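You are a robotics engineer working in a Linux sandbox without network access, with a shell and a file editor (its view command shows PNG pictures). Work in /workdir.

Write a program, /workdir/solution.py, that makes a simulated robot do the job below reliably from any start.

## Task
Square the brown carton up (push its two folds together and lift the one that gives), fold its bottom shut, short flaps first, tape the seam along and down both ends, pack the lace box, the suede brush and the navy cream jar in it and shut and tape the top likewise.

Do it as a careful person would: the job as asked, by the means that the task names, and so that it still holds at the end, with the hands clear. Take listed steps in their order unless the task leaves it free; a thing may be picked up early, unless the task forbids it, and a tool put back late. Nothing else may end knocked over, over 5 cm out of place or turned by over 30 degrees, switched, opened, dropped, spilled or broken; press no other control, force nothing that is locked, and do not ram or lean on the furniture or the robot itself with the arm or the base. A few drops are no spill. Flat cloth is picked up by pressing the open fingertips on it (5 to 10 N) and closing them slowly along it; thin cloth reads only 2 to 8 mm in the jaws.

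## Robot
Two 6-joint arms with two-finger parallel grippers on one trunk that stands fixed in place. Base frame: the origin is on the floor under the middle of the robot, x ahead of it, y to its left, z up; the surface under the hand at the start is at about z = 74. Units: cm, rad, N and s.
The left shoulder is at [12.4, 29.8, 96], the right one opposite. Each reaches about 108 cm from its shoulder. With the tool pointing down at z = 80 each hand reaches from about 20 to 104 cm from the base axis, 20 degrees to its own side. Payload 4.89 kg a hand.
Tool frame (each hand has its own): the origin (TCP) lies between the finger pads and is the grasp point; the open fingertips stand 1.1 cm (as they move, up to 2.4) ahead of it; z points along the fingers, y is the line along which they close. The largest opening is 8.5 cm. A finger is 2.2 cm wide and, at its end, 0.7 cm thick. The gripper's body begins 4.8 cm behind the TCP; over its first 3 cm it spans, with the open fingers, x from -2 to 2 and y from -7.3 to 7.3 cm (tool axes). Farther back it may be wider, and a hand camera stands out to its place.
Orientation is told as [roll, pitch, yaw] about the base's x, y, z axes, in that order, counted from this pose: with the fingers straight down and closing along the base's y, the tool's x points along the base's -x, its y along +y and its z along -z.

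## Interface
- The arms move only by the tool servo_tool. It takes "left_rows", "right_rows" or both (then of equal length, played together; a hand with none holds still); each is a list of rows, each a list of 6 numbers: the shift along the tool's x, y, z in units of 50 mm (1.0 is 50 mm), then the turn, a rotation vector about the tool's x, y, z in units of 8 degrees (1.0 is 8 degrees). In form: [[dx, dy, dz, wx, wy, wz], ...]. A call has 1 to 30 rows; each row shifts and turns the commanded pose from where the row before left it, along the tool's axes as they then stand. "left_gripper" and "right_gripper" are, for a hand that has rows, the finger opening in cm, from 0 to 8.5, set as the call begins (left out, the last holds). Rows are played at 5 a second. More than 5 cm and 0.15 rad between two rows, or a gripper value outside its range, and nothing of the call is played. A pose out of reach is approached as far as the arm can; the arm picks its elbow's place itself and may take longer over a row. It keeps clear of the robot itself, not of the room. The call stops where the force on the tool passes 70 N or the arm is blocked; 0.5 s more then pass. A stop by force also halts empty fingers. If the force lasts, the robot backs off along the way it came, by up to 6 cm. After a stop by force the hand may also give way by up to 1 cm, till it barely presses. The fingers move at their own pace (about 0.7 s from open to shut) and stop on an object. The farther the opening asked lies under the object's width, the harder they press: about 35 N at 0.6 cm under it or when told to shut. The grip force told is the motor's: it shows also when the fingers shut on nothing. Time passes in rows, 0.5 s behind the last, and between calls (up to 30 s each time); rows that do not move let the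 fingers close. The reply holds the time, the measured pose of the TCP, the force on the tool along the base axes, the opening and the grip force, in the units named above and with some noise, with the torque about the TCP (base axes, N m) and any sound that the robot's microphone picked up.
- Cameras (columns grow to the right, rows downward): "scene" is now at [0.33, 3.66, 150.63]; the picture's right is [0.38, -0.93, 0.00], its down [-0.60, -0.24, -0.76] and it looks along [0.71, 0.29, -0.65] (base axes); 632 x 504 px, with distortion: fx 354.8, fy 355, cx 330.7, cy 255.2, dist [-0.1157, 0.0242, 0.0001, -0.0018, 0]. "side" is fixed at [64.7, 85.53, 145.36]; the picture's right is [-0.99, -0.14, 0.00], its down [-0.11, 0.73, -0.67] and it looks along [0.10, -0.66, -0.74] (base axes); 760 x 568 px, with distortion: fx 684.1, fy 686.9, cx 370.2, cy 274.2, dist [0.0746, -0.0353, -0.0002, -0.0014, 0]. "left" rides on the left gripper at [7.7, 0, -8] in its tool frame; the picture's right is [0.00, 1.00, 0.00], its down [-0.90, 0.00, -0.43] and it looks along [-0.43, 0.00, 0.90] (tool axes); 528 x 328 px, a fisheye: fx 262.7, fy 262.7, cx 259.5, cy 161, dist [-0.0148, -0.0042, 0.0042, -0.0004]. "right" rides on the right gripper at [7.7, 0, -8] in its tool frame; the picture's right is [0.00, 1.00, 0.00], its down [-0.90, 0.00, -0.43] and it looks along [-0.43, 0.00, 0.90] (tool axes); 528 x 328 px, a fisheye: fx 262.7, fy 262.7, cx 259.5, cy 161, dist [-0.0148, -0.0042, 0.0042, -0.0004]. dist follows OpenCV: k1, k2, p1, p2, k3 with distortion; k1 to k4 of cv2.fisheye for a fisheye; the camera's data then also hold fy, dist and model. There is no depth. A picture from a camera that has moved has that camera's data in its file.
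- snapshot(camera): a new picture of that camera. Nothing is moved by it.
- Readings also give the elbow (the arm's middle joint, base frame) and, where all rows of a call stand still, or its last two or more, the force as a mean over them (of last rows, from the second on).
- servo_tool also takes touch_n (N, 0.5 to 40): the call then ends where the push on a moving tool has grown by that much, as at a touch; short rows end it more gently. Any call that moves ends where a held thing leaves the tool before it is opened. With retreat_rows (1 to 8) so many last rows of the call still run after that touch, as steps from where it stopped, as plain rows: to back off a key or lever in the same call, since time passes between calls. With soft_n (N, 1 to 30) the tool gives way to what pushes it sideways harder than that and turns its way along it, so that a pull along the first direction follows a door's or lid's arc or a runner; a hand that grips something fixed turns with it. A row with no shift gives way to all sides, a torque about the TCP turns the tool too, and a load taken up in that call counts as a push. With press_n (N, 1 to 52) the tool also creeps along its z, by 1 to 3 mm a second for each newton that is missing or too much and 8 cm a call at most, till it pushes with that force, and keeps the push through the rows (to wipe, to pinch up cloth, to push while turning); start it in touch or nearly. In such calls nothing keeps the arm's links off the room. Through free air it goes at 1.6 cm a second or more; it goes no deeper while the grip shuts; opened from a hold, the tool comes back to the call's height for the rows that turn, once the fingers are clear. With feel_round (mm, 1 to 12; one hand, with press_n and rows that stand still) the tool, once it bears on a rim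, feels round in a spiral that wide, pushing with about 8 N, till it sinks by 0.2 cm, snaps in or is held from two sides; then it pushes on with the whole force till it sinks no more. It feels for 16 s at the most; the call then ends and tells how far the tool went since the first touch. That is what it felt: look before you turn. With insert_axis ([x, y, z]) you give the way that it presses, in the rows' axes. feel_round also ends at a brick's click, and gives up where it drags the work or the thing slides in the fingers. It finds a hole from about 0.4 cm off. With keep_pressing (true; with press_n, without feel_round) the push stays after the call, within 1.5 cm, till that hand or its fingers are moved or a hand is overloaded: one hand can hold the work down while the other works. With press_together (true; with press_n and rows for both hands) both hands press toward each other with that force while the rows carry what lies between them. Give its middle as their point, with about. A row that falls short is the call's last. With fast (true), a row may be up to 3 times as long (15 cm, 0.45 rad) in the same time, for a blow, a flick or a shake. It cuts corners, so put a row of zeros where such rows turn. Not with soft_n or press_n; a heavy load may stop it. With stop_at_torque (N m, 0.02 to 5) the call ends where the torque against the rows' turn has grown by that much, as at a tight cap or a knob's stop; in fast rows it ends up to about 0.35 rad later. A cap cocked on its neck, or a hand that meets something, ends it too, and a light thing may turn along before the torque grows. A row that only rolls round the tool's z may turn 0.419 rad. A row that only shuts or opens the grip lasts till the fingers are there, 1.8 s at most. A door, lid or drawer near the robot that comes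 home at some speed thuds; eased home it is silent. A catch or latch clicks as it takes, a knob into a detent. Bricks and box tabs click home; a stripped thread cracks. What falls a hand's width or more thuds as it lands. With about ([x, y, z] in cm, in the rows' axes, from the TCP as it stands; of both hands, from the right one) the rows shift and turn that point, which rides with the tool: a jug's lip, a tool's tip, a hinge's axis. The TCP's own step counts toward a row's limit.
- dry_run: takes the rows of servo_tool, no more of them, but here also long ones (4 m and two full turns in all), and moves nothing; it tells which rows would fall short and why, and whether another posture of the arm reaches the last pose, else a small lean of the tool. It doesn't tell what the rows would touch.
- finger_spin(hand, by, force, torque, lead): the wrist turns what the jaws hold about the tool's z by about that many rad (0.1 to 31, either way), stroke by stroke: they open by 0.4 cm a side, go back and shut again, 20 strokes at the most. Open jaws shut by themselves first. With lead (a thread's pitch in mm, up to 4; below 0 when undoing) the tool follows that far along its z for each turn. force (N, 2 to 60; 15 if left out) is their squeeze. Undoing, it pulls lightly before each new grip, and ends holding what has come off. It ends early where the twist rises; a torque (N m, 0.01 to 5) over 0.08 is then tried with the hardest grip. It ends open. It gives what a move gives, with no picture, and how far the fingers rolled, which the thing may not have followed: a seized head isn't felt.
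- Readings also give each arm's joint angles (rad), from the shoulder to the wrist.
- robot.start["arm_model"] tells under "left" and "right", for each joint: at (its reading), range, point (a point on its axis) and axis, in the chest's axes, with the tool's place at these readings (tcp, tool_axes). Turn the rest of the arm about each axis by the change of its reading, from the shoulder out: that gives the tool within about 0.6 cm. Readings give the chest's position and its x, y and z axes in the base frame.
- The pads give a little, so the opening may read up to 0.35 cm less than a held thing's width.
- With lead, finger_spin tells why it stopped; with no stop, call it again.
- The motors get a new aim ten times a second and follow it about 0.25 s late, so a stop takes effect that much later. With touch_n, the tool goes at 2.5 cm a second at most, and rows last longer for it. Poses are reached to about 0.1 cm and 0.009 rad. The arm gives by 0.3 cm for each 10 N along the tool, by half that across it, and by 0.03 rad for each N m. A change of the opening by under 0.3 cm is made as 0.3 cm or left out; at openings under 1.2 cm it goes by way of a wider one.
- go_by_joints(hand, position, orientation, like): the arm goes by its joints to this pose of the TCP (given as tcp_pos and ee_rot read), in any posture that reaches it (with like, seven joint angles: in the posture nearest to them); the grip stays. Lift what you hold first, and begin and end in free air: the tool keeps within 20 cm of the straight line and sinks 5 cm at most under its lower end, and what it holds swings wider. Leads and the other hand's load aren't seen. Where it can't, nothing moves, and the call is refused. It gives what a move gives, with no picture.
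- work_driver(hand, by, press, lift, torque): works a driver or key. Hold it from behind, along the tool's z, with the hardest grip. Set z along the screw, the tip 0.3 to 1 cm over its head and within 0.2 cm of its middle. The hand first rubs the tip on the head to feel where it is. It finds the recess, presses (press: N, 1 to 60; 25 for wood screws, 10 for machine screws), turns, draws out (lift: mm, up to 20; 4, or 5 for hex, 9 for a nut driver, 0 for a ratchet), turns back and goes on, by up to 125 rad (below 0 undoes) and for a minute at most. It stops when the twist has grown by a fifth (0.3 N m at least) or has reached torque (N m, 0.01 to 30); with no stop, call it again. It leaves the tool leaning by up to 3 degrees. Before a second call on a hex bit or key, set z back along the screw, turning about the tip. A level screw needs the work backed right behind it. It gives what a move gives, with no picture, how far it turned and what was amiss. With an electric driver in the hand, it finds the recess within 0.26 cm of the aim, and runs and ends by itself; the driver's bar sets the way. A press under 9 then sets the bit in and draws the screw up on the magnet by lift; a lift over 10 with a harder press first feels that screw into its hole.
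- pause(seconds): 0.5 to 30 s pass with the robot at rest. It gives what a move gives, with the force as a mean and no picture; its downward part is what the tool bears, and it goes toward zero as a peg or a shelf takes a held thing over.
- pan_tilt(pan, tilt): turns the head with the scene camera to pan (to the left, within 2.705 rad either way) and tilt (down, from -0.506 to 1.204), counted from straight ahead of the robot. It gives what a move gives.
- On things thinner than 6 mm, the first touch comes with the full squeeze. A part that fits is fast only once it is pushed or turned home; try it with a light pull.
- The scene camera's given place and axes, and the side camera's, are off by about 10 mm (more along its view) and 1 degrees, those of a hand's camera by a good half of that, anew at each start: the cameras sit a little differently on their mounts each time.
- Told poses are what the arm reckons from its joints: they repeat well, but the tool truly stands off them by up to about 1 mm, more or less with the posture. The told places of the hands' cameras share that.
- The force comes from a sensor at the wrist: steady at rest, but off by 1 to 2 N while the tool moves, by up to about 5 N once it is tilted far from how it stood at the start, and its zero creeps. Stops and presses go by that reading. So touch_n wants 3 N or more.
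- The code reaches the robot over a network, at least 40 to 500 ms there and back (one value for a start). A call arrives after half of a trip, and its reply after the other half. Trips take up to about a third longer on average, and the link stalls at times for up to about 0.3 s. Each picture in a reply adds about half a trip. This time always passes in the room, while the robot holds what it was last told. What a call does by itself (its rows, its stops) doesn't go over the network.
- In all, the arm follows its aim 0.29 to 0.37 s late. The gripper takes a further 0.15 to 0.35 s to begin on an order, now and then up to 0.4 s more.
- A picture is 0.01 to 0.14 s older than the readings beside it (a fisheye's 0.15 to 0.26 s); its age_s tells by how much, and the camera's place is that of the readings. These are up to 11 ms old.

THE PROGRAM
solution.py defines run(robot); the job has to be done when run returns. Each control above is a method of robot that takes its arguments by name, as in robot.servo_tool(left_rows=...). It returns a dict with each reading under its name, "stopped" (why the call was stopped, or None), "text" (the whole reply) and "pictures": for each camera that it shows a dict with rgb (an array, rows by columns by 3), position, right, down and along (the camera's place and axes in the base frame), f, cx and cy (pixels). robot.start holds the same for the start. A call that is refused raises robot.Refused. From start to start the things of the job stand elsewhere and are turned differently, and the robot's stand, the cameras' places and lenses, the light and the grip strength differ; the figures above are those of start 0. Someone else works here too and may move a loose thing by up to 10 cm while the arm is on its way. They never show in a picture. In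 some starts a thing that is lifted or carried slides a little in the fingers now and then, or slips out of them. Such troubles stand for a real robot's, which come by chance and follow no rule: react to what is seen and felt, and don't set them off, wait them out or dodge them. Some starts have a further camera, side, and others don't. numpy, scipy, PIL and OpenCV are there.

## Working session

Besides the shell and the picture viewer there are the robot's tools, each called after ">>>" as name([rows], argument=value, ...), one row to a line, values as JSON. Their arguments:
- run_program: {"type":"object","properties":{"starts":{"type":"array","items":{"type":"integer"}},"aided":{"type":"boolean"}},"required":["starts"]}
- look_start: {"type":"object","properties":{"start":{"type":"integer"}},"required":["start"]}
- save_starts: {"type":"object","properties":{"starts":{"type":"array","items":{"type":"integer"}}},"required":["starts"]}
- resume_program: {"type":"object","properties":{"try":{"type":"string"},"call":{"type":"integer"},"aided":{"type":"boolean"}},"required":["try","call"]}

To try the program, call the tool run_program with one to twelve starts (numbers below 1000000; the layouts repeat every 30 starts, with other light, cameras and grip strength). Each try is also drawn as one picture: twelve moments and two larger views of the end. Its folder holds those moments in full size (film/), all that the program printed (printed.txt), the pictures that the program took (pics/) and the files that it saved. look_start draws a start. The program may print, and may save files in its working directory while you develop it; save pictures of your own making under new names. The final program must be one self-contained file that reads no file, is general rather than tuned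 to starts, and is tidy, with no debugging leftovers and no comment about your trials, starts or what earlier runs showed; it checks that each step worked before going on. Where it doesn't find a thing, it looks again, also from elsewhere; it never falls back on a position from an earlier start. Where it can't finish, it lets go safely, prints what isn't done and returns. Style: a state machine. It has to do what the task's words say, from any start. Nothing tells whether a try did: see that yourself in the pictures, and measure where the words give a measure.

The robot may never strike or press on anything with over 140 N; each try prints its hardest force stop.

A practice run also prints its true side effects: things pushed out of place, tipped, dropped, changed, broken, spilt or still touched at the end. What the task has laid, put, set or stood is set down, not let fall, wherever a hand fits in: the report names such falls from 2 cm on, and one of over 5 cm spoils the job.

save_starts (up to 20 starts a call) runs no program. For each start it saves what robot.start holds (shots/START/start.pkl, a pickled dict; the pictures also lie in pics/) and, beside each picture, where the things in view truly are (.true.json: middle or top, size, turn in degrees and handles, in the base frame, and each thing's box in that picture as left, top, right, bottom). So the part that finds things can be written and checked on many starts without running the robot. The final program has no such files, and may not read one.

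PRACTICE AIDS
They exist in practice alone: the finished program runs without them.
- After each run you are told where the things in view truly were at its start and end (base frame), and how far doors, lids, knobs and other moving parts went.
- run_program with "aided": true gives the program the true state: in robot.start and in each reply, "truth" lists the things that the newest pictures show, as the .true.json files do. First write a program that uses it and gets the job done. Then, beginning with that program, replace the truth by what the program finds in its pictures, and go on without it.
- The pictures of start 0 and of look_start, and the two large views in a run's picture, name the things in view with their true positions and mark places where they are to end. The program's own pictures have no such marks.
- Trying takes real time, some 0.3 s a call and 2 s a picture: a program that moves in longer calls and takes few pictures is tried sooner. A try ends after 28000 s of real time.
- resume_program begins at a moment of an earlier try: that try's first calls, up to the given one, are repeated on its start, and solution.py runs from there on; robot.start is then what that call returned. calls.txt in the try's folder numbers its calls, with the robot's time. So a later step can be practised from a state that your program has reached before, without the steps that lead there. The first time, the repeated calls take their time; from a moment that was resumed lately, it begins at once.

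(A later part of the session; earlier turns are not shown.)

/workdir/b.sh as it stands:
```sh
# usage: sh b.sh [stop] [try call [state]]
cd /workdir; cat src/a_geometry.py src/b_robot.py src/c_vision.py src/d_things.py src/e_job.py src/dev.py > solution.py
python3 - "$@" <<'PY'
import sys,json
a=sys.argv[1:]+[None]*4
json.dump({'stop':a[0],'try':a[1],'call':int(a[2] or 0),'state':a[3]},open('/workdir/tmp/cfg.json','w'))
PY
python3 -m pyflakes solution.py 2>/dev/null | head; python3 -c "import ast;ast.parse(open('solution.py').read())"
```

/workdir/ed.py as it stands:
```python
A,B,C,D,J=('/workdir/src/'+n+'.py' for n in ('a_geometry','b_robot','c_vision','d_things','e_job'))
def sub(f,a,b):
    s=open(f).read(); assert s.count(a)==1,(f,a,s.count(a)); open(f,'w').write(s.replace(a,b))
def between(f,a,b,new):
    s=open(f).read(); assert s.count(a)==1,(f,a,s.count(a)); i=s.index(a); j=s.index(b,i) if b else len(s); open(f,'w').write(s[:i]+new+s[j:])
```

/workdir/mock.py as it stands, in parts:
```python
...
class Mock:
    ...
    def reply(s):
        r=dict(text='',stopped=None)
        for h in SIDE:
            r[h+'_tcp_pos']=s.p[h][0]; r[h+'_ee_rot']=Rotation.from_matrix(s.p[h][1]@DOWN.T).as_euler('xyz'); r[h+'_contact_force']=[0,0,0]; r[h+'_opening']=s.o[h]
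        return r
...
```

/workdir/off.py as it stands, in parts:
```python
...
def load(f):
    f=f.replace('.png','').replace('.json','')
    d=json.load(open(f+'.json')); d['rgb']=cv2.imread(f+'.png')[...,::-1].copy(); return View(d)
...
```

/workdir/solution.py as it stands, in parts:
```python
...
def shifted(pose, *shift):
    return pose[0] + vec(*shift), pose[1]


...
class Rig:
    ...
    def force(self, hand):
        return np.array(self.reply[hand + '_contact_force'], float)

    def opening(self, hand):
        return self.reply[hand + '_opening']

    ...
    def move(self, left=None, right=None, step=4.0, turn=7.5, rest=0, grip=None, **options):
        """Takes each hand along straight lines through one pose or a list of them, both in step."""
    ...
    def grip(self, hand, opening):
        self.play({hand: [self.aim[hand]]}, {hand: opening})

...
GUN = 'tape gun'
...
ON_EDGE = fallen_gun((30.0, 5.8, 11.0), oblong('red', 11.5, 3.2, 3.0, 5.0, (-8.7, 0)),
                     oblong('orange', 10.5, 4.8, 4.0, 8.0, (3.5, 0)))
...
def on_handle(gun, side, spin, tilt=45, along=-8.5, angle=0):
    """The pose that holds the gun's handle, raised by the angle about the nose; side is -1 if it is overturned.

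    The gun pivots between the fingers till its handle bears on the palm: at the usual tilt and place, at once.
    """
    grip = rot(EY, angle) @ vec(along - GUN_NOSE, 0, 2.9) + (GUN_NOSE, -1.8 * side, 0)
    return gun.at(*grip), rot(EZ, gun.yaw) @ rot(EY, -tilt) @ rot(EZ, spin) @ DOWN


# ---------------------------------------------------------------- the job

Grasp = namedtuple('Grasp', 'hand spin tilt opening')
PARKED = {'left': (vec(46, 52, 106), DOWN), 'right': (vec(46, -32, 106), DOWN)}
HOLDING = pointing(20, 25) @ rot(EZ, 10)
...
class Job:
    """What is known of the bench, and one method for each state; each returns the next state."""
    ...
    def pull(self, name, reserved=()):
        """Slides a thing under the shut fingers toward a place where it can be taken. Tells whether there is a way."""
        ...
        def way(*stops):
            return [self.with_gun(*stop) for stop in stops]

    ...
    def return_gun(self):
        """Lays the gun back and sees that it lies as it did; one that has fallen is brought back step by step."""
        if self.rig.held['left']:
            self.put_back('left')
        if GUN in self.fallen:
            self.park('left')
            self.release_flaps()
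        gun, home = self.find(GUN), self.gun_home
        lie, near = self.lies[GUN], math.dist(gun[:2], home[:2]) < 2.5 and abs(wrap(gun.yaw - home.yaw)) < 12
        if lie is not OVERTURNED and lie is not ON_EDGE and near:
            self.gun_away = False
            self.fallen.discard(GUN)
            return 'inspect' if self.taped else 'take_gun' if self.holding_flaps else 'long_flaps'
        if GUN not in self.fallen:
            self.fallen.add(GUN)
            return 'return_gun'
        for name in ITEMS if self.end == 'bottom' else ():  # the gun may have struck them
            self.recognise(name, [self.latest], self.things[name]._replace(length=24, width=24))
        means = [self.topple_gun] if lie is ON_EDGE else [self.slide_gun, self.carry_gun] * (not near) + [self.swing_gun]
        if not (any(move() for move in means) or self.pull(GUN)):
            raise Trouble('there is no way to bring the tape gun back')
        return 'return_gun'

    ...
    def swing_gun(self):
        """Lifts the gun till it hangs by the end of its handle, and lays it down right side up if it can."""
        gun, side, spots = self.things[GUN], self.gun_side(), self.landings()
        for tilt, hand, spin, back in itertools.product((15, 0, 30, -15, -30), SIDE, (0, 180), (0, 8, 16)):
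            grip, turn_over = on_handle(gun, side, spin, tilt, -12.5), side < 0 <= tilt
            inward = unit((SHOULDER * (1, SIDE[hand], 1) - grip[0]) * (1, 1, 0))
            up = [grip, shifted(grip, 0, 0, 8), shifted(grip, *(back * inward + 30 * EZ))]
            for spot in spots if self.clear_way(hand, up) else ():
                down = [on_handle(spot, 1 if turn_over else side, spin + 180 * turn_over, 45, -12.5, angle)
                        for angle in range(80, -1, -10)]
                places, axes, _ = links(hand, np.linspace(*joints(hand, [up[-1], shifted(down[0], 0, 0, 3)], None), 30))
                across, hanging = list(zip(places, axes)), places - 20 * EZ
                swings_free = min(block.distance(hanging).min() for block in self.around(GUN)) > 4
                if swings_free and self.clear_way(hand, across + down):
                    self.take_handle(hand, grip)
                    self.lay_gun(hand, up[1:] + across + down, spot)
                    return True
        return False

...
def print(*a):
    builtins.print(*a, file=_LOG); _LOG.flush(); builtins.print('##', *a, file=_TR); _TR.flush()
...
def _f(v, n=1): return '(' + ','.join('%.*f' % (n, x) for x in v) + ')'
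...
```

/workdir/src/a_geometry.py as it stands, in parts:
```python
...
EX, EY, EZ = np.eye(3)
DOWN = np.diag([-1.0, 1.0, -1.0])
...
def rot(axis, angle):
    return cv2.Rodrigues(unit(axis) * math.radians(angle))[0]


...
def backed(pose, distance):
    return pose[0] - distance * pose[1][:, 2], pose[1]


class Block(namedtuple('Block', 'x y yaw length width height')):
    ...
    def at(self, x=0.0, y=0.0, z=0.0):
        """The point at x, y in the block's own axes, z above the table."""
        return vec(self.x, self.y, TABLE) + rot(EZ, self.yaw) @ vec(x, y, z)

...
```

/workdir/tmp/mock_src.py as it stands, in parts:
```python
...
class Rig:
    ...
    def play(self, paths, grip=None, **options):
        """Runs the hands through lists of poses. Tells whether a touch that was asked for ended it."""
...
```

```bash
cd /workdir && sed -n 165,200p runs/068_start28/trace.txt | cut -c1-200; echo; grep -n "swing_gun" runs/068_start10/trace.txt | cut -c1-200; echo; grep -n "swing_gun" runs/066_start184/trace.txt | cut -c1-220
```

```text
146 t403 lay_gun:1644>grip:256>servo:2004 1 L(83.8,49.0,77.0) F(0.3,0.2,1.1) o5.0 
147 t405 slide_gun:1660>lay_gun:1645>servo:2004 4 L(83.6,49.1,84.8) F(-0.2,-0.1,1.1) o5.0 
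## [147 t405 cpu34] return_gun bottom shut (70.5,30.9,4.2) bbf54 btf0 bw92 fbf52 ftf2 lbf97 ltf0 lw88 rbf97 rtf-0 rw88
148 t409 park:987>travel:361>servo:2004 17 L(46.0,52.0,106.0) F(0.6,-0.1,1.2) o8.5 
149 t414 look:902>travel:361>servo:2004 20 L(80.2,49.5,102.0) F(0.7,0.2,0.6) o8.5 
150 look:903>picture:884>picture:365 PIC left bbf54 btf0 bw92 fbf52 ftf2 lbf97 ltf0 lw88 rbf97 rtf-0 rw88 box(86.8,7.9,75.3)-30/0 inside(66.5,28.7,92.1)-87/ brush(81.3,-1.4,76.1)-135/1 jar(71.4,0.6,76
##    gun (83.4,57.9,81.2) 1
151 t426 take_handle:1629>travel:361>servo:2004 30 L(81.2,52.9,92.7) F(1.2,-0.2,0.9) o4.2 
152 t428 take_handle:1629>travel:361>servo:2004 5 L(83.4,45.2,84.9) F(0.2,0.1,0.8) o4.2 
153 t432 swing_gun:1704>take_handle:1630>servo:2004 16 L(83.4,45.3,77.0) F(0.2,-0.5,1.3) o4.2 
154 t434 take_handle:1632>grip:256>servo:2004 1 L(83.4,45.3,77.0) F(-0.3,0.0,1.5) o2.2 
155 t441 swing_gun:1705>lay_gun:1641>servo:2004 30 L(92.2,52.3,104.0) F(1.0,-0.3,-2.8) o2.2 
156 t447 swing_gun:1705>lay_gun:1641>servo:2004 30 L(78.5,55.5,92.9) F(0.3,0.5,0.7) o0.0 STOP stopped in row 30 (left hand): the held thing left the tool; the comma stopped in row 30 (left hand): the 
## return_gun: the tape gun has slipped out of the fingers
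## [156 t447 cpu40] return_gun bottom shut (70.5,30.9,4.2) bbf54 btf0 bw92 fbf52 ftf2 lbf97 ltf0 lw88 rbf97 rtf-0 rw88
157 t450 park:987>travel:361>servo:2004 10 L(46.0,52.0,106.0) F(0.7,0.1,0.8) o8.5 
158 t456 look:902>travel:361>servo:2004 23 L(85.4,49.0,101.9) F(0.9,0.1,0.8) o8.5 
159 look:903>picture:884>picture:365 PIC left bbf54 btf0 bw92 fbf52 ftf2 lbf97 ltf0 lw88 rbf97 rtf-0 rw88 box(86.8,7.9,75.3)-30/0 inside(66.5,28.7,92.1)-87/ brush(81.3,-1.4,76.1)-135/1 jar(71.4,0.6,76
160 t460 look:902>travel:361>servo:2004 7 L(83.5,53.9,101.4) F(0.6,-0.4,1.3) o8.5 
161 look:903>picture:884>picture:365 PIC left bbf54 btf0 bw92 fbf52 ftf2 lbf97 ltf0 lw88 rbf97 rtf-0 rw88 box(86.8,7.9,75.3)-30/0 inside(66.5,28.7,92.1)-87/ brush(81.3,-1.4,76.1)-135/1 jar(71.4,0.6,76
162 t463 look:902>travel:361>servo:2004 5 L(74.7,60.0,107.1) F(1.0,0.0,1.2) o8.5 
163 look:903>picture:884>picture:365 PIC left -0 bbf54 btf0 bw92 fbf52 ftf2 lbf97 ltf0 lw88 rbf97 rtf-0 rw88 box(86.8,7.9,75.3)-30/0 inside(66.5,28.7,92.1)-87/ brush(81.3,-1.4,76.1)-135/1 jar(71.4,0.6
##    gun (80.8,64.3,2.4) 1
164 t474 pull:1193>travel:361>servo:2004 30 L(81.6,63.0,97.3) F(0.4,0.5,1.1) o0.0 
165 t478 pull:1193>travel:361>servo:2004 16 L(83.6,64.2,93.0) F(0.9,-0.2,1.4) o0.0 
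166 t479 pull:1194>feel:260>servo:2004 3 L(83.6,64.1,93.0) F(0.9,-0.3,1.1) o0.0 
167 t482 return_gun:1606>pull:1195>servo:2004 14 L(83.6,64.1,87.2) F(0.8,-0.1,2.1) o0.0 STOP stopped in row 14 (left hand): the force on the tool changed by as muc
168 t484 pull:1196>feel:260>servo:2004 3 L(83.6,64.1,87.2) F(0.3,-0.2,1.3) o0.0 
169 t485 pull:1197>press:275>servo:2004 4 L(83.6,64.1,87.2) F(-0.3,-0.3,7.5) o0.0 
170 t487 pull:1197>press:275>servo:2004 4 L(83.6,64.1,87.2) F(-0.6,-0.1,9.4) o0.0 
171 t489 return_gun:1606>pull:1198>servo:2004 10 L(86.7,59.0,87.2) F(1.3,-2.0,8.7) o0.0 
172 t491 return_gun:1606>pull:1200>servo:2004 4 L(86.7,59.0,93.0) F(1.1,-0.4,0.5) o0.0 
173 t492 pull:1201>grip:256>servo:2004 1 L(86.7,59.0,93.0) F(0.7,-0.3,0.6) o8.5 
## [173 t492 cpu47] return_gun bottom shut (70.5,30.9,4.2) -0 bbf54 btf0 bw92 fbf52 ftf2 lbf97 ltf0 lw88 rbf97 rtf-0 rw88
174 t498 park:987>travel:361>servo:2004 26 L(46.0,52.1,106.0) F(0.4,0.2,0.5) o8.5 
175 t503 look:902>travel:361>servo:2004 19 L(77.3,54.6,107.1) F(0.5,-0.4,1.6) o8.5 

170:150 t406 swing_gun:1704>take_handle:1630>servo:2004 17 L(77.3,62.1,77.0) F(0.2,0.3,0.8) o4.2 
172:152 t414 swing_gun:1705>lay_gun:1641>servo:2004 30 L(84.8,62.7,106.8) F(0.6,0.0,-3.3) o2.2 
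173:153 t421 swing_gun:1705>lay_gun:1641>servo:2004 30 L(98.8,61.9,105.7) F(0.8,0.7,-3.4) o2.2 
174:154 t428 swing_gun:1705>lay_gun:1641>servo:2004 30 L(84.4,59.1,91.7) F(1.0,0.7,2.4) o2.2 
175:155 t430 swing_gun:1705>lay_gun:1641>servo:2004 7 L(79.1,58.7,81.7) F(2.4,1.0,1.2) o2.2 
176:156 t432 swing_gun:1705>lay_gun:1642>servo:2004 11 L(78.6,58.7,79.5) F(0.8,0.3,0.8) o2.2 STOP stopped in row 7 (left hand): the force on the tool changed by as much
178:158 t435 swing_gun:1705>lay_gun:1645>servo:2004 3 L(78.5,58.7,84.9) F(0.8,0.7,0.4) o5.0 

390:358 t974 swing_gun:1666>take_handle:1624>travel:361 6 L(86.0,46.0,84.9) F(-0.8,0.4,0.5) o4.2 
391:359 t978 return_gun:1605>swing_gun:1666>take_handle:1625 16 L(86.1,45.9,77.0) F(-1.0,0.4,0.5) o4.2 
392:360 t980 swing_gun:1666>take_handle:1627>grip:256 1 L(86.1,45.9,77.0) F(-0.2,0.2,0.9) o2.2 
393:361 t987 return_gun:1605>swing_gun:1667 30 L(86.2,47.9,105.7) F(0.1,0.0,-3.8) o2.2 
394:362 t994 return_gun:1605>swing_gun:1667 30 L(83.7,51.4,104.6) F(0.5,-0.2,-3.5) o2.2 
395:363 t1001 return_gun:1605>swing_gun:1667 30 L(61.5,52.2,91.5) F(0.6,0.3,0.3) o0.0 STOP stopped in row 30 (left hand): the held thing left the tool; the comma stopped in row 30 (left hand): the held thing left the too
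```

```bash
cd /workdir && cat src/dev.py | cut -c1-260
```

```text
# ================= dev hooks
import builtins, pickle, os, sys, json, time, traceback
_LOG = open('log.txt', 'w'); _TR = open('trace.txt', 'w')
def print(*a):
    builtins.print(*a, file=_LOG); _LOG.flush(); builtins.print('##', *a, file=_TR); _TR.flush()
def note(*a):
    builtins.print('   #', *a, file=_TR); _TR.flush()
np.set_printoptions(precision=2, suppress=True, linewidth=200)
STATES = globals().get('STATES') or 'survey review align gather square stand short_flaps long_flaps take_gun tape return_gun inspect lay_over set_upright pack finish'.split()
CFG = json.load(open('/workdir/tmp/cfg.json'))
def _f(v, n=1): return '(' + ','.join('%.*f' % (n, x) for x in v) + ')'
class Spy:
    def __init__(s, robot, n=0):
        s.r = robot; s.start = robot.start; s.Refused = robot.Refused; s.n = n; s.last = robot.start; s.truth = {}; s.shots = open('shots.pkl', 'wb'); s.state = ''
    def brief(s):
        out = []
        for k, t in s.truth.items():
            if 'now' in t: out.append(''.join(w[0] for w in k.split()[2:]) + '%.0f' % t['now'])
        return ' '.join(sorted(out))
    def __getattr__(s, name):
        f = getattr(s.r, name)
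        def call(**kw):
            st = [fr for fr in traceback.extract_stack()[:-1] if fr.name not in ('play', 'move', 'work', 'run', 'wrapped') and 'solution' in fr.filename]
            who = '>'.join('%s:%d' % (fr.name, fr.lineno) for fr in st[-3:])
            rep = f(**kw); s.n += 1
            tr = rep.get('truth')
            if tr:
                if isinstance(tr, dict): tr = tr.get('things', tr)
                for t in tr: s.truth[t['name']] = t
            if name == 'snapshot':
                h = kw['camera']; p = dict(rep['pictures'][h]); p['rgb'] = cv2.imencode('.png', np.asarray(p['rgb']))[1]
                pickle.dump(dict(pic=p, hand=h, n=s.n, truth=tr, state=s.state, who=who, **({'p': s.last[h + '_tcp_pos'], 'rot': s.last[h + '_ee_rot'], 'o': s.last[h + '_opening']} if h in SIDE else {})), s.shots); s.shots.flush()
                builtins.print(s.n, who, 'PIC', h, s.brief(), *['%s%s%.0f/%s' % (t['name'].split()[-1], _f(t.get('centre', t.get('top'))), t['yaw'], t.get('tilt', '')) for t in tr or [] if t['name'] in (*ITEMS, 'red tape gun', 'brown carton inside')], file=_TR
            else:
                s.last = rep
                hs = [h for h in SIDE if h + '_rows' in kw]; hs += [h for h in SIDE if h not in hs and np.linalg.norm(rep[h + '_contact_force']) > 4]
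                txt = ' '.join('%s%s F%s o%.1f' % (h[0].upper(), _f(rep[h + '_tcp_pos']), _f(rep[h + '_contact_force']), rep[h + '_opening']) for h in hs)
                extra = [l for l in rep['text'].split('\n') if 'heard' in l or 'as far as' in l or 'left the' in l]
                builtins.print(s.n, 't%.0f' % rep.get('clock', 0), who, len(kw.get(hs[0] + '_rows', [])) if hs else name, txt, ('STOP ' + str(rep['stopped'])[:70]) if rep['stopped'] else '', *extra, file=_TR)
            _TR.flush()
            return rep
        return call
def _dump(job, state, spy):
    d = {k: v for k, v in job.__dict__.items() if k not in ('rig', 'view', 'gun_view', 'latest') and not callable(v)}
    def plain(v):
        if isinstance(v, Block): return ('Block', tuple(v))
        if isinstance(v, dict) and not isinstance(v, Counter): return {k: plain(x) for k, x in v.items()}
        if isinstance(v, list): return [plain(x) for x in v]
        if isinstance(v, tuple) and hasattr(v, '_fields'): return (type(v).__name__, tuple(map(plain, v)))
        return v
    pickle.dump((state, plain(d), job.rig.aim, plain(job.rig.held), {k: v for k, v in spy.last.items() if k not in ('pictures', 'truth')}), open('job_%d.pkl' % spy.n, 'wb'))
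def _load(v):
    if isinstance(v, tuple) and len(v) == 2 and isinstance(v[0], str) and v[0] in globals() and isinstance(v[1], tuple): return globals()[v[0]](*map(_load, v[1]))
    if isinstance(v, dict) and not isinstance(v, Counter): return {k: _load(x) for k, x in v.items()}
    if isinstance(v, list): return [_load(x) for x in v]
    return v
class _Stop(Exception): pass
def run(robot):
    resumed = bool(CFG['try']) and robot.start['clock'] > 0
    spy = Spy(robot, CFG['call'] if resumed else 0)
    state = 'survey'
    if resumed:
        state, d, aim, load, last = pickle.load(open('/workdir/runs/%s/job_%d.pkl' % (CFG['try'], CFG['call']), 'rb'))
        spy.start = spy.last = last
    job = Job(spy)
    if resumed:
        job.__dict__.update(_load(d)); job.lies = {n: GUN_LIE if n == GUN else ITEMS[n].lies[0] for n in job.things}; job.rig.held = _load(load); job.rig.aim = aim; state = CFG.get('state') or state
    if resumed and job.mat is None: job.mat = job.furniture[0].y + job.furniture[0].width / 2 - 56
    for name in STATES:
        def wrapped(fn=getattr(job, name), name=name):
            _dump(job, name, spy); spy.state = name
            print('[%d t%.0f cpu%.0f] %s' % (spy.n, spy.last.get('clock', 0), time.process_time(), name), job.stance, _f(job.carton[:3]) if job.carton else '', spy.brief())
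            if name + ':' + job.end == CFG.get('stop') or name == CFG.get('stop'): raise _Stop
            return fn()
        setattr(job, name, wrapped)
    try:
        work(job, state)
    except _Stop:
        pass
    except Exception:
        print(traceback.format_exc())
    print('[%d t%.0f] end' % (spy.n, spy.last.get('clock', 0)), spy.brief())
```

```bash
cd /workdir && cat > tmp/e139.py <<'EOF'
from ed import *
sub(J, """        means = [self.topple_gun] if lie is ON_EDGE else [self.slide_gun, self.carry_gun] * (not near) + [self.swing_gun]
        if not (any(move() for move in means) or self.pull(GUN)):
""", """        means = [self.swing_gun] if near else [self.slide_gun, self.carry_gun, self.swing_gun]
        if not (any(move() for move in ([self.topple_gun] if lie is ON_EDGE else means)) or self.pull(GUN)):
""")
EOF
PYTHONPATH=. python3 tmp/e139.py; cat > tmp/x_swing.py <<'EOF'

# ---- practice: watches the gun during a swing
def _lay(self, hand, way, spot):
    rig = self.rig; spy = rig.robot
    def tell(tag):
        r = spy.snapshot(camera='scene'); tr = r.get('truth') or []
        if isinstance(tr, dict): tr = tr.get('things', tr)
        g = [t for t in tr if 'gun' in t['name']]
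        cv2.imwrite('sw_%d.png' % spy.n, np.asarray(r['pictures']['scene']['rgb'])[..., ::-1])
        r2 = spy.snapshot(camera=hand); cv2.imwrite('swh_%d.png' % spy.n, np.asarray(r2['pictures'][hand]['rgb'])[..., ::-1])
        p, ax = rig.pose(hand)
        print(tag, spy.n, _f(p), 'z', _f(ax[:, 2], 2), 'y', _f(ax[:, 1], 2), 'F', _f(rig.force(hand)), 'o', rig.opening(hand), [(t['centre'], t['yaw'], t.get('tilt'), t.get('handles')) for t in g])
    tell('start')
    rig.move(**{hand: way[:2]}, step=2, turn=5); tell('up')
    rig.move(**{hand: way[2:-9]}, step=2, turn=5); tell('across')
    for k, pose in enumerate(way[-9:-1]):
        rig.move(**{hand: pose}, step=2, turn=5); tell('down%d' % (80 - 10 * k))
    rig.move(**{hand: shifted(way[-1], 0, 0, -0.3)}, step=0.5, touch_n=8); tell('end')
    rig.held[hand], self.things[GUN] = None, spot
    rig.grip(hand, 5)
    rig.move(**{hand: shifted(way[-1], 0, 0, 8)}, step=2); tell('off')
    raise _Stop
Job.lay_gun = _lay
EOF
sh b.sh inspect 068_start28 147 return_gun && cat tmp/x_swing.py >> solution.py; cat runs/068_start28/calls.txt | sed -n 140,150p
```

```text
140 385.8 s servo_tool
141 389.4 s servo_tool
142 393.6 s servo_tool
143 395.6 s servo_tool
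144 400.1 s servo_tool
145 401.5 s servo_tool
146 403.1 s servo_tool
147 404.6 s servo_tool
148 408.8 s servo_tool
149 413.6 s servo_tool
150 413.7 s snapshot
```

>>> resume_program(try="068_start28", call=147, aided=true)

```text
start 28: the program ran to its end; ended at 831 s after 169 calls; force stops 0; side effects: tape gun on the floor; picture: runs/069_start28/film.png
truly, at the start (base frame, cm): brown carton middle [79.7, 33.4, 74.2], turned -84.0 degrees; lace box middle [93.9, 1.7, 75.3], turned 22.0 degrees; brown carton inside top [75.2, 32.9, 82.8], turned -84.0 degrees; suede brush middle [81.3, -1.4, 76.1], turned -135.0 degrees; navy cream jar middle [71.4, 0.6, 76.1], turned 81.0 degrees; polishing cloth middle [81.1, -20.9, 76.1], its own corners [[75.2, -13.9, 74.2], [73.0, -23.5, 74.2], [88.2, -21.1, 74.2], [86.5, -9.6, 74.3]], 30% lying open; brown carton right bottom flap middle [72.8, 12.1, 74.5], turned to -0.0 degrees (shut 90.0, open 0.0); brown carton left bottom flap middle [70.4, 36.0, 74.9], turned to 0.0 degrees (shut 90.0, open 0.0); brown carton back bottom flap middle [72.0, 15.5, 75.2], turned to 0.0 degrees (shut 90.0, open 0.0); brown carton front bottom flap middle [70.3, 32.4, 74.2], turned to 0.0 degrees (shut 90.0, open 0.0); brown cream jar middle [67.4, -48.6, 76.9], turned 0.0 degrees; brown carton left wall middle [79.3, 36.9, 74.9], turned to 2.0 degrees (shut 90.0, open 0.0); black cream jar middle [75.2, -48.6, 76.9], turned 0.0 degrees; red tape gun middle [83.2, 58.2, 76.9], turned 11.0 degrees; shiny stud middle [105.4, -20.2, 90.8], turned -90.0 degrees; brown carton back wall middle [81.4, 16.5, 75.2], turned to 178.0 degrees (shut 90.0, open 0.0)
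truly, at the end (base frame, cm): brown carton middle [57.8, 28.2, 87.6], turned -87.0 degrees; lace box middle [86.8, 7.9, 75.3], turned -30.0 degrees; brown carton inside top [66.5, 28.7, 92.1], turned -87.0 degrees; suede brush middle [81.3, -1.4, 76.1], turned -135.0 degrees; navy cream jar middle [71.4, 0.6, 76.1], turned 81.0 degrees; brown carton left bottom flap middle [65.9, 36.3, 91.8], turned to 96.8 degrees (shut 90.0, open 0.0); brown carton left wall middle [65.8, 40.5, 87.6], turned to 87.7 degrees (shut 90.0, open 0.0); brown carton front bottom flap middle [61.2, 28.4, 95.4], turned to 51.7 degrees (shut 90.0, open 0.0); brown carton left top flap middle [65.8, 40.5, 78.6], turned to 0.0 degrees (shut 90.0, open 0.0); brown carton back bottom flap middle [71.7, 28.4, 95.3], turned to 53.5 degrees (shut 90.0, open 0.0); brown carton front top flap middle [58.0, 28.2, 78.2], turned to 1.6 degrees (shut 90.0, open 0.0); brown cream jar middle [67.4, -48.6, 76.9], turned 0.0 degrees; brown carton right bottom flap middle [67.1, 20.5, 91.8], turned to 97.1 degrees (shut 90.0, open 0.0); brown carton back wall middle [75.2, 28.6, 87.7], turned to 92.3 degrees (shut 90.0, open 0.0); black cream jar middle [75.2, -48.6, 76.9], turned 0.0 degrees
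truly, parts that move: brown carton right bottom flap turns from 90 (shut) to 0 (open) degrees: -0 at the start, -0 to 164.6 on the way, 97.1 at the end; brown carton left bottom flap turns from 90 (shut) to 0 (open) degrees: 0 at the start, 0 to 164.9 on the way, 96.8 at the end; brown carton back bottom flap turns from 90 (shut) to 0 (open) degrees: 0 at the start, -0.3 to 90.5 on the way, 53.5 at the end; brown carton front bottom flap turns from 90 (shut) to 0 (open) degrees: 0 at the start, -0.8 to 87.7 on the way, 51.7 at the end; brown carton left wall turns from 90 (shut) to 0 (open) degrees: 2 at the start, 2 to 135 on the way, 87.7 at the end; brown carton back wall turns from 90 (shut) to 0 (open) degrees: 178 at the start, 45 to 178 on the way, 92.3 at the end; brown carton back top flap turns from 90 (shut) to 0 (open) degrees: 0 at the start, -0.4 to 2.9 on the way, 0.5 at the end; brown carton front top flap turns from 90 (shut) to 0 (open) degrees: 0 at the start, -1.7 to 1.6 on the way, 1.6 at the end
```

```bash
cd /workdir && cat runs/069_start28/log.txt | cut -c1-260; ls runs/069_start28
```

```text
[147 t405 cpu1] return_gun bottom shut (70.5,30.9,4.2) 
start 156 (83.3,45.3,77.0) z (-0.04,-0.26,-0.97) y (-0.99,0.15,-0.00) F (0.3,-0.2,1.8) o 2.18 [([83.4, 57.8, 76.9], 82.0, 0, [[83.8, 48.3, 76.9]])]
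up 159 (83.3,45.1,106.9) z (-0.04,-0.25,-0.97) y (-0.99,0.16,-0.00) F (0.4,-0.5,-3.0) o 2.18 [([81.8, 45.9, 92.5], -95.0, 97, [[83.6, 46.7, 101.8]])]
across 162 (96.7,58.7,105.0) z (0.70,0.13,-0.71) y (-0.18,0.98,0.00) F (0.7,-0.6,-3.8) o 2.18 [([100.4, 61.2, 92.3], 54.0, 89, [[100.6, 59.4, 101.6]])]
down80 165 (96.8,58.7,102.1) z (0.70,0.13,-0.70) y (-0.18,0.98,0.00) F (0.3,0.7,-0.1) o 2.18 [([100.4, 61.2, 89.4], 75.0, 90, [[100.7, 59.4, 98.7]])]
down70 168 (92.0,57.9,101.5) z (0.70,0.13,-0.70) y (-0.18,0.98,-0.00) F (-0.3,-0.2,3.4) o 2.18 [([97.7, 60.5, 89.3], 7.0, 79, [[96.3, 58.5, 98.5]])]
down60 171 (87.5,57.0,99.7) z (0.70,0.13,-0.70) y (-0.18,0.98,-0.00) F (0.0,0.1,0.8) o 2.18 [([95.7, 59.7, 88.5], 4.0, 67, [[92.3, 57.8, 97.1]])]
down50 174 (83.3,56.3,97.5) z (0.70,0.13,-0.70) y (-0.18,0.98,0.00) F (-1.2,-0.3,2.8) o 2.18 [([93.3, 59.3, 87.6], 6.0, 56, [[88.4, 57.0, 95.4]])]
return_gun: the tape gun has slipped out of the fingers
[175 t454 cpu8] return_gun bottom shut (70.5,30.9,4.2) bbf54 btf0 bw92 fbf52 ftf2 lbf97 ltf0 lw88 rbf97 rtf-0 rw88
return_gun: the tape gun is not found
[196 t511 cpu19] return_gun bottom shut (70.5,30.9,4.2) bbf54 btf0 bw92 fbf52 ftf2 lbf97 ltf0 lw88 rbf97 rtf-0 rw88
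return_gun: the tape gun is not found
[216 t566 cpu31] return_gun bottom shut (70.5,30.9,4.2) bbf54 btf0 bw92 fbf52 ftf2 lbf97 ltf0 lw88 rbf97 rtf-0 rw88
return_gun: the tape gun is not found
[236 t618 cpu40] return_gun bottom shut (70.5,30.9,4.2) bbf54 btf0 bw92 fbf52 ftf2 lbf97 ltf0 lw88 rbf97 rtf-0 rw88
return_gun: the tape gun is not found
[256 t670 cpu50] return_gun bottom shut (70.5,30.9,4.2) bbf54 btf0 bw92 fbf52 ftf2 lbf97 ltf0 lw88 rbf97 rtf-0 rw88
return_gun: the tape gun is not found
[276 t724 cpu62] return_gun bottom shut (70.5,30.9,4.2) bbf54 btf0 bw92 fbf52 ftf2 lbf97 ltf0 lw88 rbf97 rtf-0 rw88
return_gun: the tape gun is not found
[296 t776 cpu71] return_gun bottom shut (70.5,30.9,4.2) bbf54 btf0 bw92 fbf52 ftf2 lbf97 ltf0 lw88 rbf97 rtf-0 rw88
return_gun: the tape gun is not found
[316 t831 cpu83] finish bottom shut (70.5,30.9,4.2) bbf54 btf0 bw92 fbf52 ftf2 lbf97 ltf0 lw88 rbf97 rtf-0 rw88
Not done: fold the bottom shut, tape the bottom, pack the lace box, pack the suede brush, pack the navy cream jar, fold the top shut, tape the top
[316 t831] end bbf54 btf0 bw92 fbf52 ftf2 lbf97 ltf0 lw88 rbf97 rtf-0 rw88
calls.txt
film
film.png
job_147.pkl
job_175.pkl
job_196.pkl
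job_216.pkl
job_236.pkl
job_256.pkl
job_276.pkl
job_296.pkl
job_316.pkl
log.txt
pics
printed.txt
shots.pkl
solution.py
sw_155.png
sw_158.png
sw_161.png
sw_164.png
sw_167.png
sw_170.png
sw_173.png
swh_156.png
swh_159.png
swh_162.png
swh_165.png
swh_168.png
swh_171.png
swh_174.png
trace.txt
```

```bash
cd /workdir && cat > tmp/e140.py <<'EOF'
from ed import *
sub(J, """            grip, turn_over = on_handle(gun, side, spin, tilt, -12.5), side < 0 <= tilt
""", """            grip, turn_over = by_the_end(gun, side, spin, tilt), side < 0 <= tilt
""")
sub(J, """                down = [on_handle(spot, 1 if turn_over else side, spin + 180 * turn_over, 45, -12.5, angle)
""", """                down = [by_the_end(spot, 1 if turn_over else side, spin + 180 * turn_over, 45, angle)
""")
sub(D, """    return gun.at(*grip), rot(EZ, gun.yaw) @ rot(EY, -tilt) @ rot(EZ, spin) @ DOWN
""", """    return gun.at(*grip), rot(EZ, gun.yaw) @ rot(EY, -tilt) @ rot(EZ, spin) @ DOWN


def by_the_end(gun, side, spin, tilt, angle=0):
    \"\"\"The pose in which the gun can swing freely: it pivots about the fingertips, so they go on the handle's axis.\"\"\"
    return backed(on_handle(gun, side, spin, tilt, -11.5, angle), 1.6)
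""")
EOF
PYTHONPATH=. python3 tmp/e140.py; grep -n "def backed" -A4 src/a_geometry.py; grep -n "def ahead" -A4 src/a_geometry.py; sh b.sh inspect 068_start28 147 return_gun && cat tmp/x_swing.py >> solution.py
```

```text
62:def backed(pose, distance):
63-    return pose[0] - distance * pose[1][:, 2], pose[1]
64-
65-
66-class Block(namedtuple('Block', 'x y yaw length width height')):
102:def ahead(opening):
103-    """How far the fingertips stand ahead of the TCP."""
104-    return float(np.interp(opening, [0, 3, 6, 8.5], [2.4, 2.35, 1.9, 1.1]))
105-
106-
```

>>> resume_program(try="068_start28", call=147, aided=true)

```text
start 28: the program ran to its end; ended at 470 s after 46 calls; force stops 0; side effects: none; picture: runs/070_start28/film.png
truly, at the start (base frame, cm): brown carton middle [79.7, 33.4, 74.2], turned -84.0 degrees; lace box middle [93.9, 1.7, 75.3], turned 22.0 degrees; brown carton inside top [75.2, 32.9, 82.8], turned -84.0 degrees; suede brush middle [81.3, -1.4, 76.1], turned -135.0 degrees; navy cream jar middle [71.4, 0.6, 76.1], turned 81.0 degrees; polishing cloth middle [81.1, -20.9, 76.1], its own corners [[75.2, -13.9, 74.2], [73.0, -23.5, 74.2], [88.2, -21.1, 74.2], [86.5, -9.6, 74.3]], 30% lying open; brown carton right bottom flap middle [72.8, 12.1, 74.5], turned to -0.0 degrees (shut 90.0, open 0.0); brown carton left bottom flap middle [70.4, 36.0, 74.9], turned to 0.0 degrees (shut 90.0, open 0.0); brown carton back bottom flap middle [72.0, 15.5, 75.2], turned to 0.0 degrees (shut 90.0, open 0.0); brown carton front bottom flap middle [70.3, 32.4, 74.2], turned to 0.0 degrees (shut 90.0, open 0.0); brown cream jar middle [67.4, -48.6, 76.9], turned 0.0 degrees; brown carton left wall middle [79.3, 36.9,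 74.9], turned to 2.0 degrees (shut 90.0, open 0.0); black cream jar middle [75.2, -48.6, 76.9], turned 0.0 degrees; red tape gun middle [83.2, 58.2, 76.9], turned 11.0 degrees; shiny stud middle [105.4, -20.2, 90.8], turned -90.0 degrees; brown carton back wall middle [81.4, 16.5, 75.2], turned to 178.0 degrees (shut 90.0, open 0.0)
truly, at the end (base frame, cm): brown carton middle [57.8, 28.2, 87.6], turned -87.0 degrees; lace box middle [86.8, 7.9, 75.3], turned -30.0 degrees; brown carton inside top [66.5, 28.7, 92.1], turned -87.0 degrees; suede brush middle [81.3, -1.4, 76.1], turned -135.0 degrees; navy cream jar middle [71.4, 0.6, 76.1], turned 81.0 degrees; brown carton left wall middle [65.8, 40.5, 87.6], turned to 87.7 degrees (shut 90.0, open 0.0); brown carton left top flap middle [65.8, 40.5, 78.6], turned to 0.0 degrees (shut 90.0, open 0.0); red tape gun middle [84.0, 58.1, 76.9], turned 10.0 degrees; brown carton left bottom flap middle [65.9, 36.3, 91.8], turned to 96.8 degrees (shut 90.0, open 0.0); brown carton back wall middle [75.2, 28.6, 87.7], turned to 92.3 degrees (shut 90.0, open 0.0); brown carton back bottom flap middle [71.7, 28.4, 95.3], turned to 53.5 degrees (shut 90.0, open 0.0); brown carton front bottom flap middle [61.2, 28.4, 95.4], turned to 51.7 degrees (shut 90.0, open 0.0); brown carton front top flap middle [58.0, 28.2, 78.2], turned to 1.6 degrees (shut 90.0, open 0.0); brown carton right bottom flap middle [67.1, 20.5, 91.8], turned to 97.1 degrees (shut 90.0, open 0.0); brown carton right wall middle [67.3, 16.2, 87.7], turned to 87.7 degrees (shut 90.0, open 0.0); brown carton right top flap middle [67.3, 16.2, 78.7], turned to -0.0 degrees (shut 90.0, open 0.0)
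truly, parts that move: brown carton right bottom flap turns from 90 (shut) to 0 (open) degrees: -0 at the start, -0 to 97.1 on the way, 97.1 at the end; brown carton left bottom flap turns from 90 (shut) to 0 (open) degrees: 0 at the start, 0 to 96.8 on the way, 96.8 at the end; brown carton back bottom flap turns from 90 (shut) to 0 (open) degrees: 0 at the start, 0 to 53.5 on the way, 53.5 at the end; brown carton front bottom flap turns from 90 (shut) to 0 (open) degrees: 0 at the start, 0 to 51.7 on the way, 51.7 at the end; brown carton left wall turns from 90 (shut) to 0 (open) degrees: 2 at the start, 2 to 87.7 on the way, 87.7 at the end; brown carton back wall turns from 90 (shut) to 0 (open) degrees: 178 at the start, 92.3 to 178 on the way, 92.3 at the end; brown carton left top flap turns from 90 (shut) to 0 (open) degrees: 0 at the start, 0 to 0 on the way, 0 at the end; brown carton back top flap turns from 90 (shut) to 0 (open) degrees: 0.5 at the start, 0.5 to 0.5 on the way, 0.5 at the end
```

```bash
cd /workdir && cat runs/070_start28/log.txt | cut -c1-260 | head -20
```

```text
[147 t405 cpu1] return_gun bottom shut (70.5,30.9,4.2) 
start 156 (83.4,46.6,78.4) z (-0.04,-0.25,-0.97) y (-0.99,0.15,0.00) F (0.8,0.8,1.8) o 2.18 [([83.4, 57.8, 76.9], 82.0, 0, [[83.7, 48.3, 76.9]])]
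up 159 (83.4,46.5,108.4) z (-0.04,-0.25,-0.97) y (-0.99,0.16,0.00) F (-0.2,-0.4,-3.2) o 2.18 [([82.7, 52.4, 96.5], 80.0, 60, [[83.6, 47.5, 104.6]])]
across 162 (95.5,58.6,105.0) z (0.69,0.13,-0.71) y (-0.18,0.98,0.00) F (0.7,-0.8,-3.2) o 2.18 [([103.7, 61.7, 94.1], 10.0, 55, [[98.8, 59.1, 101.8]])]
down80 165 (95.6,58.7,102.0) z (0.69,0.13,-0.71) y (-0.18,0.98,0.00) F (0.8,-0.5,-2.8) o 2.18 [([103.6, 61.7, 90.9], 10.0, 56, [[98.8, 59.2, 98.7]])]
down70 168 (91.0,57.8,101.2) z (0.69,0.13,-0.71) y (-0.18,0.98,0.00) F (0.6,0.4,-3.9) o 2.18 [([98.8, 60.9, 90.0], 10.0, 57, [[94.1, 58.3, 97.9]])]
down60 171 (86.6,57.0,99.8) z (0.69,0.13,-0.71) y (-0.18,0.98,0.00) F (0.4,0.0,-3.8) o 2.18 [([94.3, 60.1, 88.5], 10.0, 58, [[89.8, 57.5, 96.4]])]
down50 174 (82.5,56.2,97.8) z (0.71,0.13,-0.69) y (-0.18,0.98,-0.00) F (-0.4,0.1,3.3) o 2.18 [([91.3, 59.4, 87.3], 9.0, 52, [[85.9, 56.8, 94.7]])]
down40 177 (78.9,55.6,94.8) z (0.71,0.13,-0.69) y (-0.18,0.98,-0.00) F (-0.7,-0.6,2.3) o 2.18 [([89.2, 59.0, 85.8], 9.0, 42, [[82.6, 56.1, 92.0]])]
down30 180 (75.9,55.1,91.1) z (0.70,0.13,-0.70) y (-0.18,0.98,-0.00) F (1.0,0.5,1.2) o 2.18 [([87.4, 58.8, 84.0], 10.0, 31, [[79.8, 55.7, 88.8]])]
down20 183 (73.5,54.6,87.2) z (0.70,0.13,-0.70) y (-0.18,0.98,-0.00) F (-0.3,-0.2,1.5) o 2.18 [([85.9, 58.5, 81.9], 10.0, 21, [[77.6, 55.3, 85.3]])]
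down10 186 (71.9,54.3,82.7) z (0.70,0.13,-0.70) y (-0.19,0.98,-0.00) F (0.4,-0.1,0.5) o 2.18 [([84.7, 58.3, 79.6], 10.0, 11, [[76.0, 55.0, 81.3]])]
end 189 (71.0,54.1,77.9) z (0.70,0.13,-0.70) y (-0.18,0.98,0.00) F (0.6,-0.6,1.9) o 2.18 [([84.0, 58.1, 76.9], 10.0, 0, [[75.1, 54.8, 77.0]])]
off 193 (71.0,54.1,86.0) z (0.69,0.13,-0.71) y (-0.18,0.98,0.01) F (0.3,0.1,0.6) o 4.96 [([84.0, 58.1, 76.9], 10.0, 0, [[75.0, 54.8, 76.9]])]
[193 t469] end bbf54 btf0 bw92 fbf52 ftf2 lbf97 ltf0 lw88 rbf97 rtf-0 rw88
```

```bash
cd /workdir; python3 - <<'EOF'
import pickle,glob
for r in sorted(glob.glob('runs/06[68]_start*')):
    best=0
    for f in glob.glob(r+'/job_*.pkl'):
        d=pickle.load(open(f,'rb'))
        if d[0]=='tape': best=max(best,d[4]['left_grasp_force'])
    print(r,best)
EOF
```

```text
runs/066_start147 25.9
runs/066_start180 36.9
runs/066_start181 33.6
runs/066_start182 24.9
runs/066_start183 37.2
runs/066_start184 45.8
runs/066_start185 35.2
runs/066_start186 26.6
runs/066_start187 21.7
runs/066_start188 24.4
runs/066_start189 33.9
runs/066_start190 43.9
runs/068_start0 34.5
runs/068_start10 44.0
runs/068_start13 44.0
runs/068_start20 32.3
runs/068_start22 26.6
runs/068_start27 31.0
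runs/068_start28 23.1
runs/068_start3 40.4
runs/068_start4 23.8
runs/068_start6 28.8
runs/068_start8 28.5
runs/068_start9 37.7
```

```bash
cd /workdir && grep '^\[' runs/068_start10/log.txt | cut -c1-80 | tail -12; cat > tmp/x_force.py <<'EOF'

_th = Job.take_handle
def _take(self, hand, pose):
    _th(self, hand, pose); rig = self.rig
    print('full', rig.opening(hand), rig.reply[hand + '_grasp_force'])
    for o in (1.6, 1.9, 2.2, 1.8, 2.1, 1.7, 2.0, 0, 1.95):
        rig.play({hand: [rig.aim[hand]] * 4}, {hand: o}); print(o, rig.opening(hand), rig.reply[hand + '_grasp_force'])
Job.take_handle = _take
EOF
sed -i 's/^    raise _Stop$/    raise _Stop/' tmp/x_swing.py
```

```text
[127 t329 cpu26] tape bottom shut (74.3,28.6,3.5) -0 bbf90 btf2 bw88 fbf86 ftf-1
[131 t339 cpu27] take_gun bottom shut (74.3,28.6,3.5) -0 bbf90 btf2 bw88 fbf86 f
[131 t339 cpu27] return_gun bottom shut (74.3,28.6,3.5) -0 bbf90 btf2 bw88 fbf86
[145 t383 cpu30] return_gun bottom shut (74.3,28.6,3.5) -0 bbf54 btf1 bw92 fbf51
[158 t435 cpu34] return_gun bottom shut (74.3,28.6,3.5) -0 bbf54 btf1 bw92 fbf51
[161 t447 cpu36] long_flaps bottom shut (74.3,28.6,3.5) -0 bbf54 btf1 bw92 fbf51
[177 t489 cpu37] take_gun bottom shut (71.0,26.5,5.7) -0 bbf91 btf2 bw91 fbf88 f
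[188 t514 cpu38] tape bottom shut (72.0,27.2,6.3) -0 bbf91 btf2 bw91 fbf88 ftf-0
[230 t604 cpu39] return_gun bottom shut (72.0,27.2,6.3) -0 bbf90 btf2 bw91 fbf90
[239 t624 cpu41] inspect bottom shut (72.0,27.2,6.3) -0 bbf90 btf1 bw91 fbf90 ft
[250 t652 cpu41] lay_over bottom shut (72.0,26.8,5.9) -0 bbf90 btf1 bw91 fbf90 f
[250 t652] end -0 bbf90 btf1 bw91 fbf90 ftf1 lbf97 ltf0 lw89 rbf97 rtf-0 rw89
```

```bash
cd /workdir && sh b.sh inspect 068_start10 145 return_gun && cat tmp/x_swing.py tmp/x_force.py >> solution.py
```

```text
(no output)
```

>>> resume_program(try="068_start10", call=145, aided=true)

```text
start 10: the program ran to its end; ended at 619 s after 108 calls; force stops 0; side effects: none; picture: runs/071_start10/film.png
truly, at the start (base frame, cm): brown carton middle [81.1, 35.4, 74.2], turned -105.0 degrees; lace box middle [93.4, 0.5, 75.4], turned 130.0 degrees; brown carton inside top [76.8, 36.6, 82.8], turned -105.0 degrees; suede brush middle [81.7, -1.8, 76.1], turned -157.0 degrees; navy cream jar middle [71.7, 2.8, 76.1], turned -104.0 degrees; brown carton left bottom flap middle [73.4, 41.2, 74.9], turned to 0.0 degrees (shut 90.0, open 0.0); brown carton front bottom flap middle [72.1, 37.9, 74.2], turned to 0.0 degrees (shut 90.0, open 0.0); polishing cloth middle [86.1, -20.9, 76.1], its own corners [[80.2, -13.9, 74.2], [78.0, -23.5, 74.2], [93.2, -21.1, 74.2], [91.5, -9.6, 74.3]], 30% lying open; brown carton right bottom flap middle [67.0, 18.0, 74.5], turned to -0.0 degrees (shut 90.0, open 0.0); brown carton right wall middle [75.6, 15.6, 74.5], turned to 2.0 degrees (shut 90.0, open 0.0); brown carton back bottom flap middle [67.5, 21.5, 75.2], turned to 0.0 degrees (shut 90.0, open 0.0); brown carton back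 wall middle [76.6, 19.0, 75.2], turned to 178.0 degrees (shut 90.0, open 0.0); brown carton left wall middle [82.0, 38.8, 74.9], turned to 2.0 degrees (shut 90.0, open 0.0)
truly, at the end (base frame, cm): brown carton middle [62.4, 26.0, 87.6], turned -84.0 degrees; lace box middle [88.7, 10.1, 75.3], turned 90.0 degrees; brown carton inside top [71.0, 26.9, 92.1], turned -84.0 degrees; suede brush middle [81.7, -1.8, 76.1], turned -157.0 degrees; navy cream jar middle [70.8, 0.0, 76.1], turned -119.0 degrees; red tape gun middle [90.9, 61.2, 76.9], turned 4.0 degrees; brown carton left wall middle [69.8, 38.6, 87.6], turned to 87.7 degrees (shut 90.0, open 0.0); brown carton left top flap middle [69.9, 38.6, 78.6], turned to 0.0 degrees (shut 90.0, open 0.0); brown carton left bottom flap middle [70.1, 34.4, 91.7], turned to 97.3 degrees (shut 90.0, open 0.0); brown carton back wall middle [79.7, 27.1, 87.7], turned to 92.3 degrees (shut 90.0, open 0.0); brown carton back top flap middle [79.7, 27.0, 78.3], turned to 0.7 degrees (shut 90.0, open 0.0); brown carton back bottom flap middle [76.2, 26.7, 95.3], turned to 53.5 degrees (shut 90.0, open 0.0); brown carton front bottom flap middle [65.7, 26.3, 95.4], turned to 50.8 degrees (shut 90.0, open 0.0); brown carton front top flap middle [62.6, 26.0, 78.2], turned to 1.7 degrees (shut 90.0, open 0.0); brown carton right bottom flap middle [72.0, 18.7, 91.8], turned to 97.4 degrees (shut 90.0, open 0.0); brown cream jar middle [72.4, -48.6, 76.9], turned 0.0 degrees
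truly, parts that move: brown carton left bottom flap turns from 90 (shut) to 0 (open) degrees: 0 at the start, 0 to 165.8 on the way, 97.3 at the end; brown carton front bottom flap turns from 90 (shut) to 0 (open) degrees: 0 at the start, -1.5 to 86.3 on the way, 50.8 at the end; brown carton right bottom flap turns from 90 (shut) to 0 (open) degrees: -0 at the start, -0 to 164.8 on the way, 97.4 at the end; brown carton right wall turns from 90 (shut) to 0 (open) degrees: 2 at the start, 2 to 135 on the way, 87.7 at the end; brown carton back bottom flap turns from 90 (shut) to 0 (open) degrees: 0 at the start, -0.9 to 90.4 on the way, 53.5 at the end; brown carton back wall turns from 90 (shut) to 0 (open) degrees: 178 at the start, 45 to 178 on the way, 92.3 at the end; brown carton left wall turns from 90 (shut) to 0 (open) degrees: 2 at the start, 2 to 135 on the way, 87.7 at the end; brown carton back top flap turns from 90 (shut) to 0 (open) degrees: 0 at the start, -0.1 to 3.2 on the way, 0.7 at the end
```

```bash
cd /workdir && cat runs/071_start10/log.txt | cut -c1-220 | head -30
```

```text
[145 t383 cpu1] return_gun bottom shut (74.3,28.6,3.5) 
full 2.2 44.1
1.6 2.2 43.7
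1.9 2.2 14.1
2.2 2.24 1.8
1.8 2.2 20.0
2.1 2.2 4.6
1.7 2.2 24.7
2.0 2.2 9.4
0 2.2 42.9
1.95 2.2 13.9
start 162 (78.1,62.2,78.4) z (0.26,0.02,-0.97) y (-0.08,1.00,-0.00) F (0.1,-0.1,0.8) o 2.2 [([90.1, 61.3, 76.7], 4.0, 176, [[80.6, 62.4, 76.1]])]
up 165 (78.1,62.3,108.3) z (0.26,0.02,-0.97) y (-0.08,1.00,-0.00) F (0.5,-0.2,-3.7) o 2.2 [([80.6, 60.8, 94.8], 6.0, 102, [[78.6, 62.3, 104.0]])]
return_gun: the tape gun has slipped out of the fingers
[166 t434 cpu6] return_gun bottom shut (74.3,28.6,3.5) -0 bbf54 btf1 bw92 fbf51 ftf2 lbf97 ltf0 lw88 rbf97
[184 t494 cpu21] return_gun bottom shut (74.3,28.6,3.5) -0 bbf54 btf1 bw92 fbf51 ftf2 lbf97 ltf0 lw88 rbf97
[198 t541 cpu26] return_gun bottom shut (74.3,28.6,3.5) -0 bbf54 btf1 bw92 fbf51 ftf2 lbf97 ltf0 lw88 rbf97
full 2.2 43.2
1.6 2.2 27.6
1.9 2.2 14.2
2.2 2.24 0.0
1.8 2.2 19.9
2.1 2.2 2.2
1.7 2.2 23.3
2.0 2.2 10.3
0 2.2 41.7
1.95 2.2 11.2
start 216 (100.5,58.3,76.9) z (0.23,-0.10,-0.97) y (-0.40,-0.92,0.00) F (0.5,-0.5,0.6) o 2.2 [([91.8, 60.2, 76.9], 156.0, 0, [[101.1, 58.0, 76.9]])]
up 219 (100.0,57.2,77.1) z (0.22,-0.13,-0.97) y (-0.52,-0.85,-0.00) F (0.3,-0.8,-2.0) o 2.2 [([91.7, 60.2, 77.0], 149.0, 1, [[100.6, 56.8, 77.1]])]
across 222 (89.8,52.2,77.2) z (-0.10,-0.24,-0.96) y (-0.93,0.37,0.00) F (-0.3,0.0,-2.0) o 2.2 [([91.3, 60.9, 77.1], 68.0, 1, [[89.5, 51.6, 77.2]])]
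```

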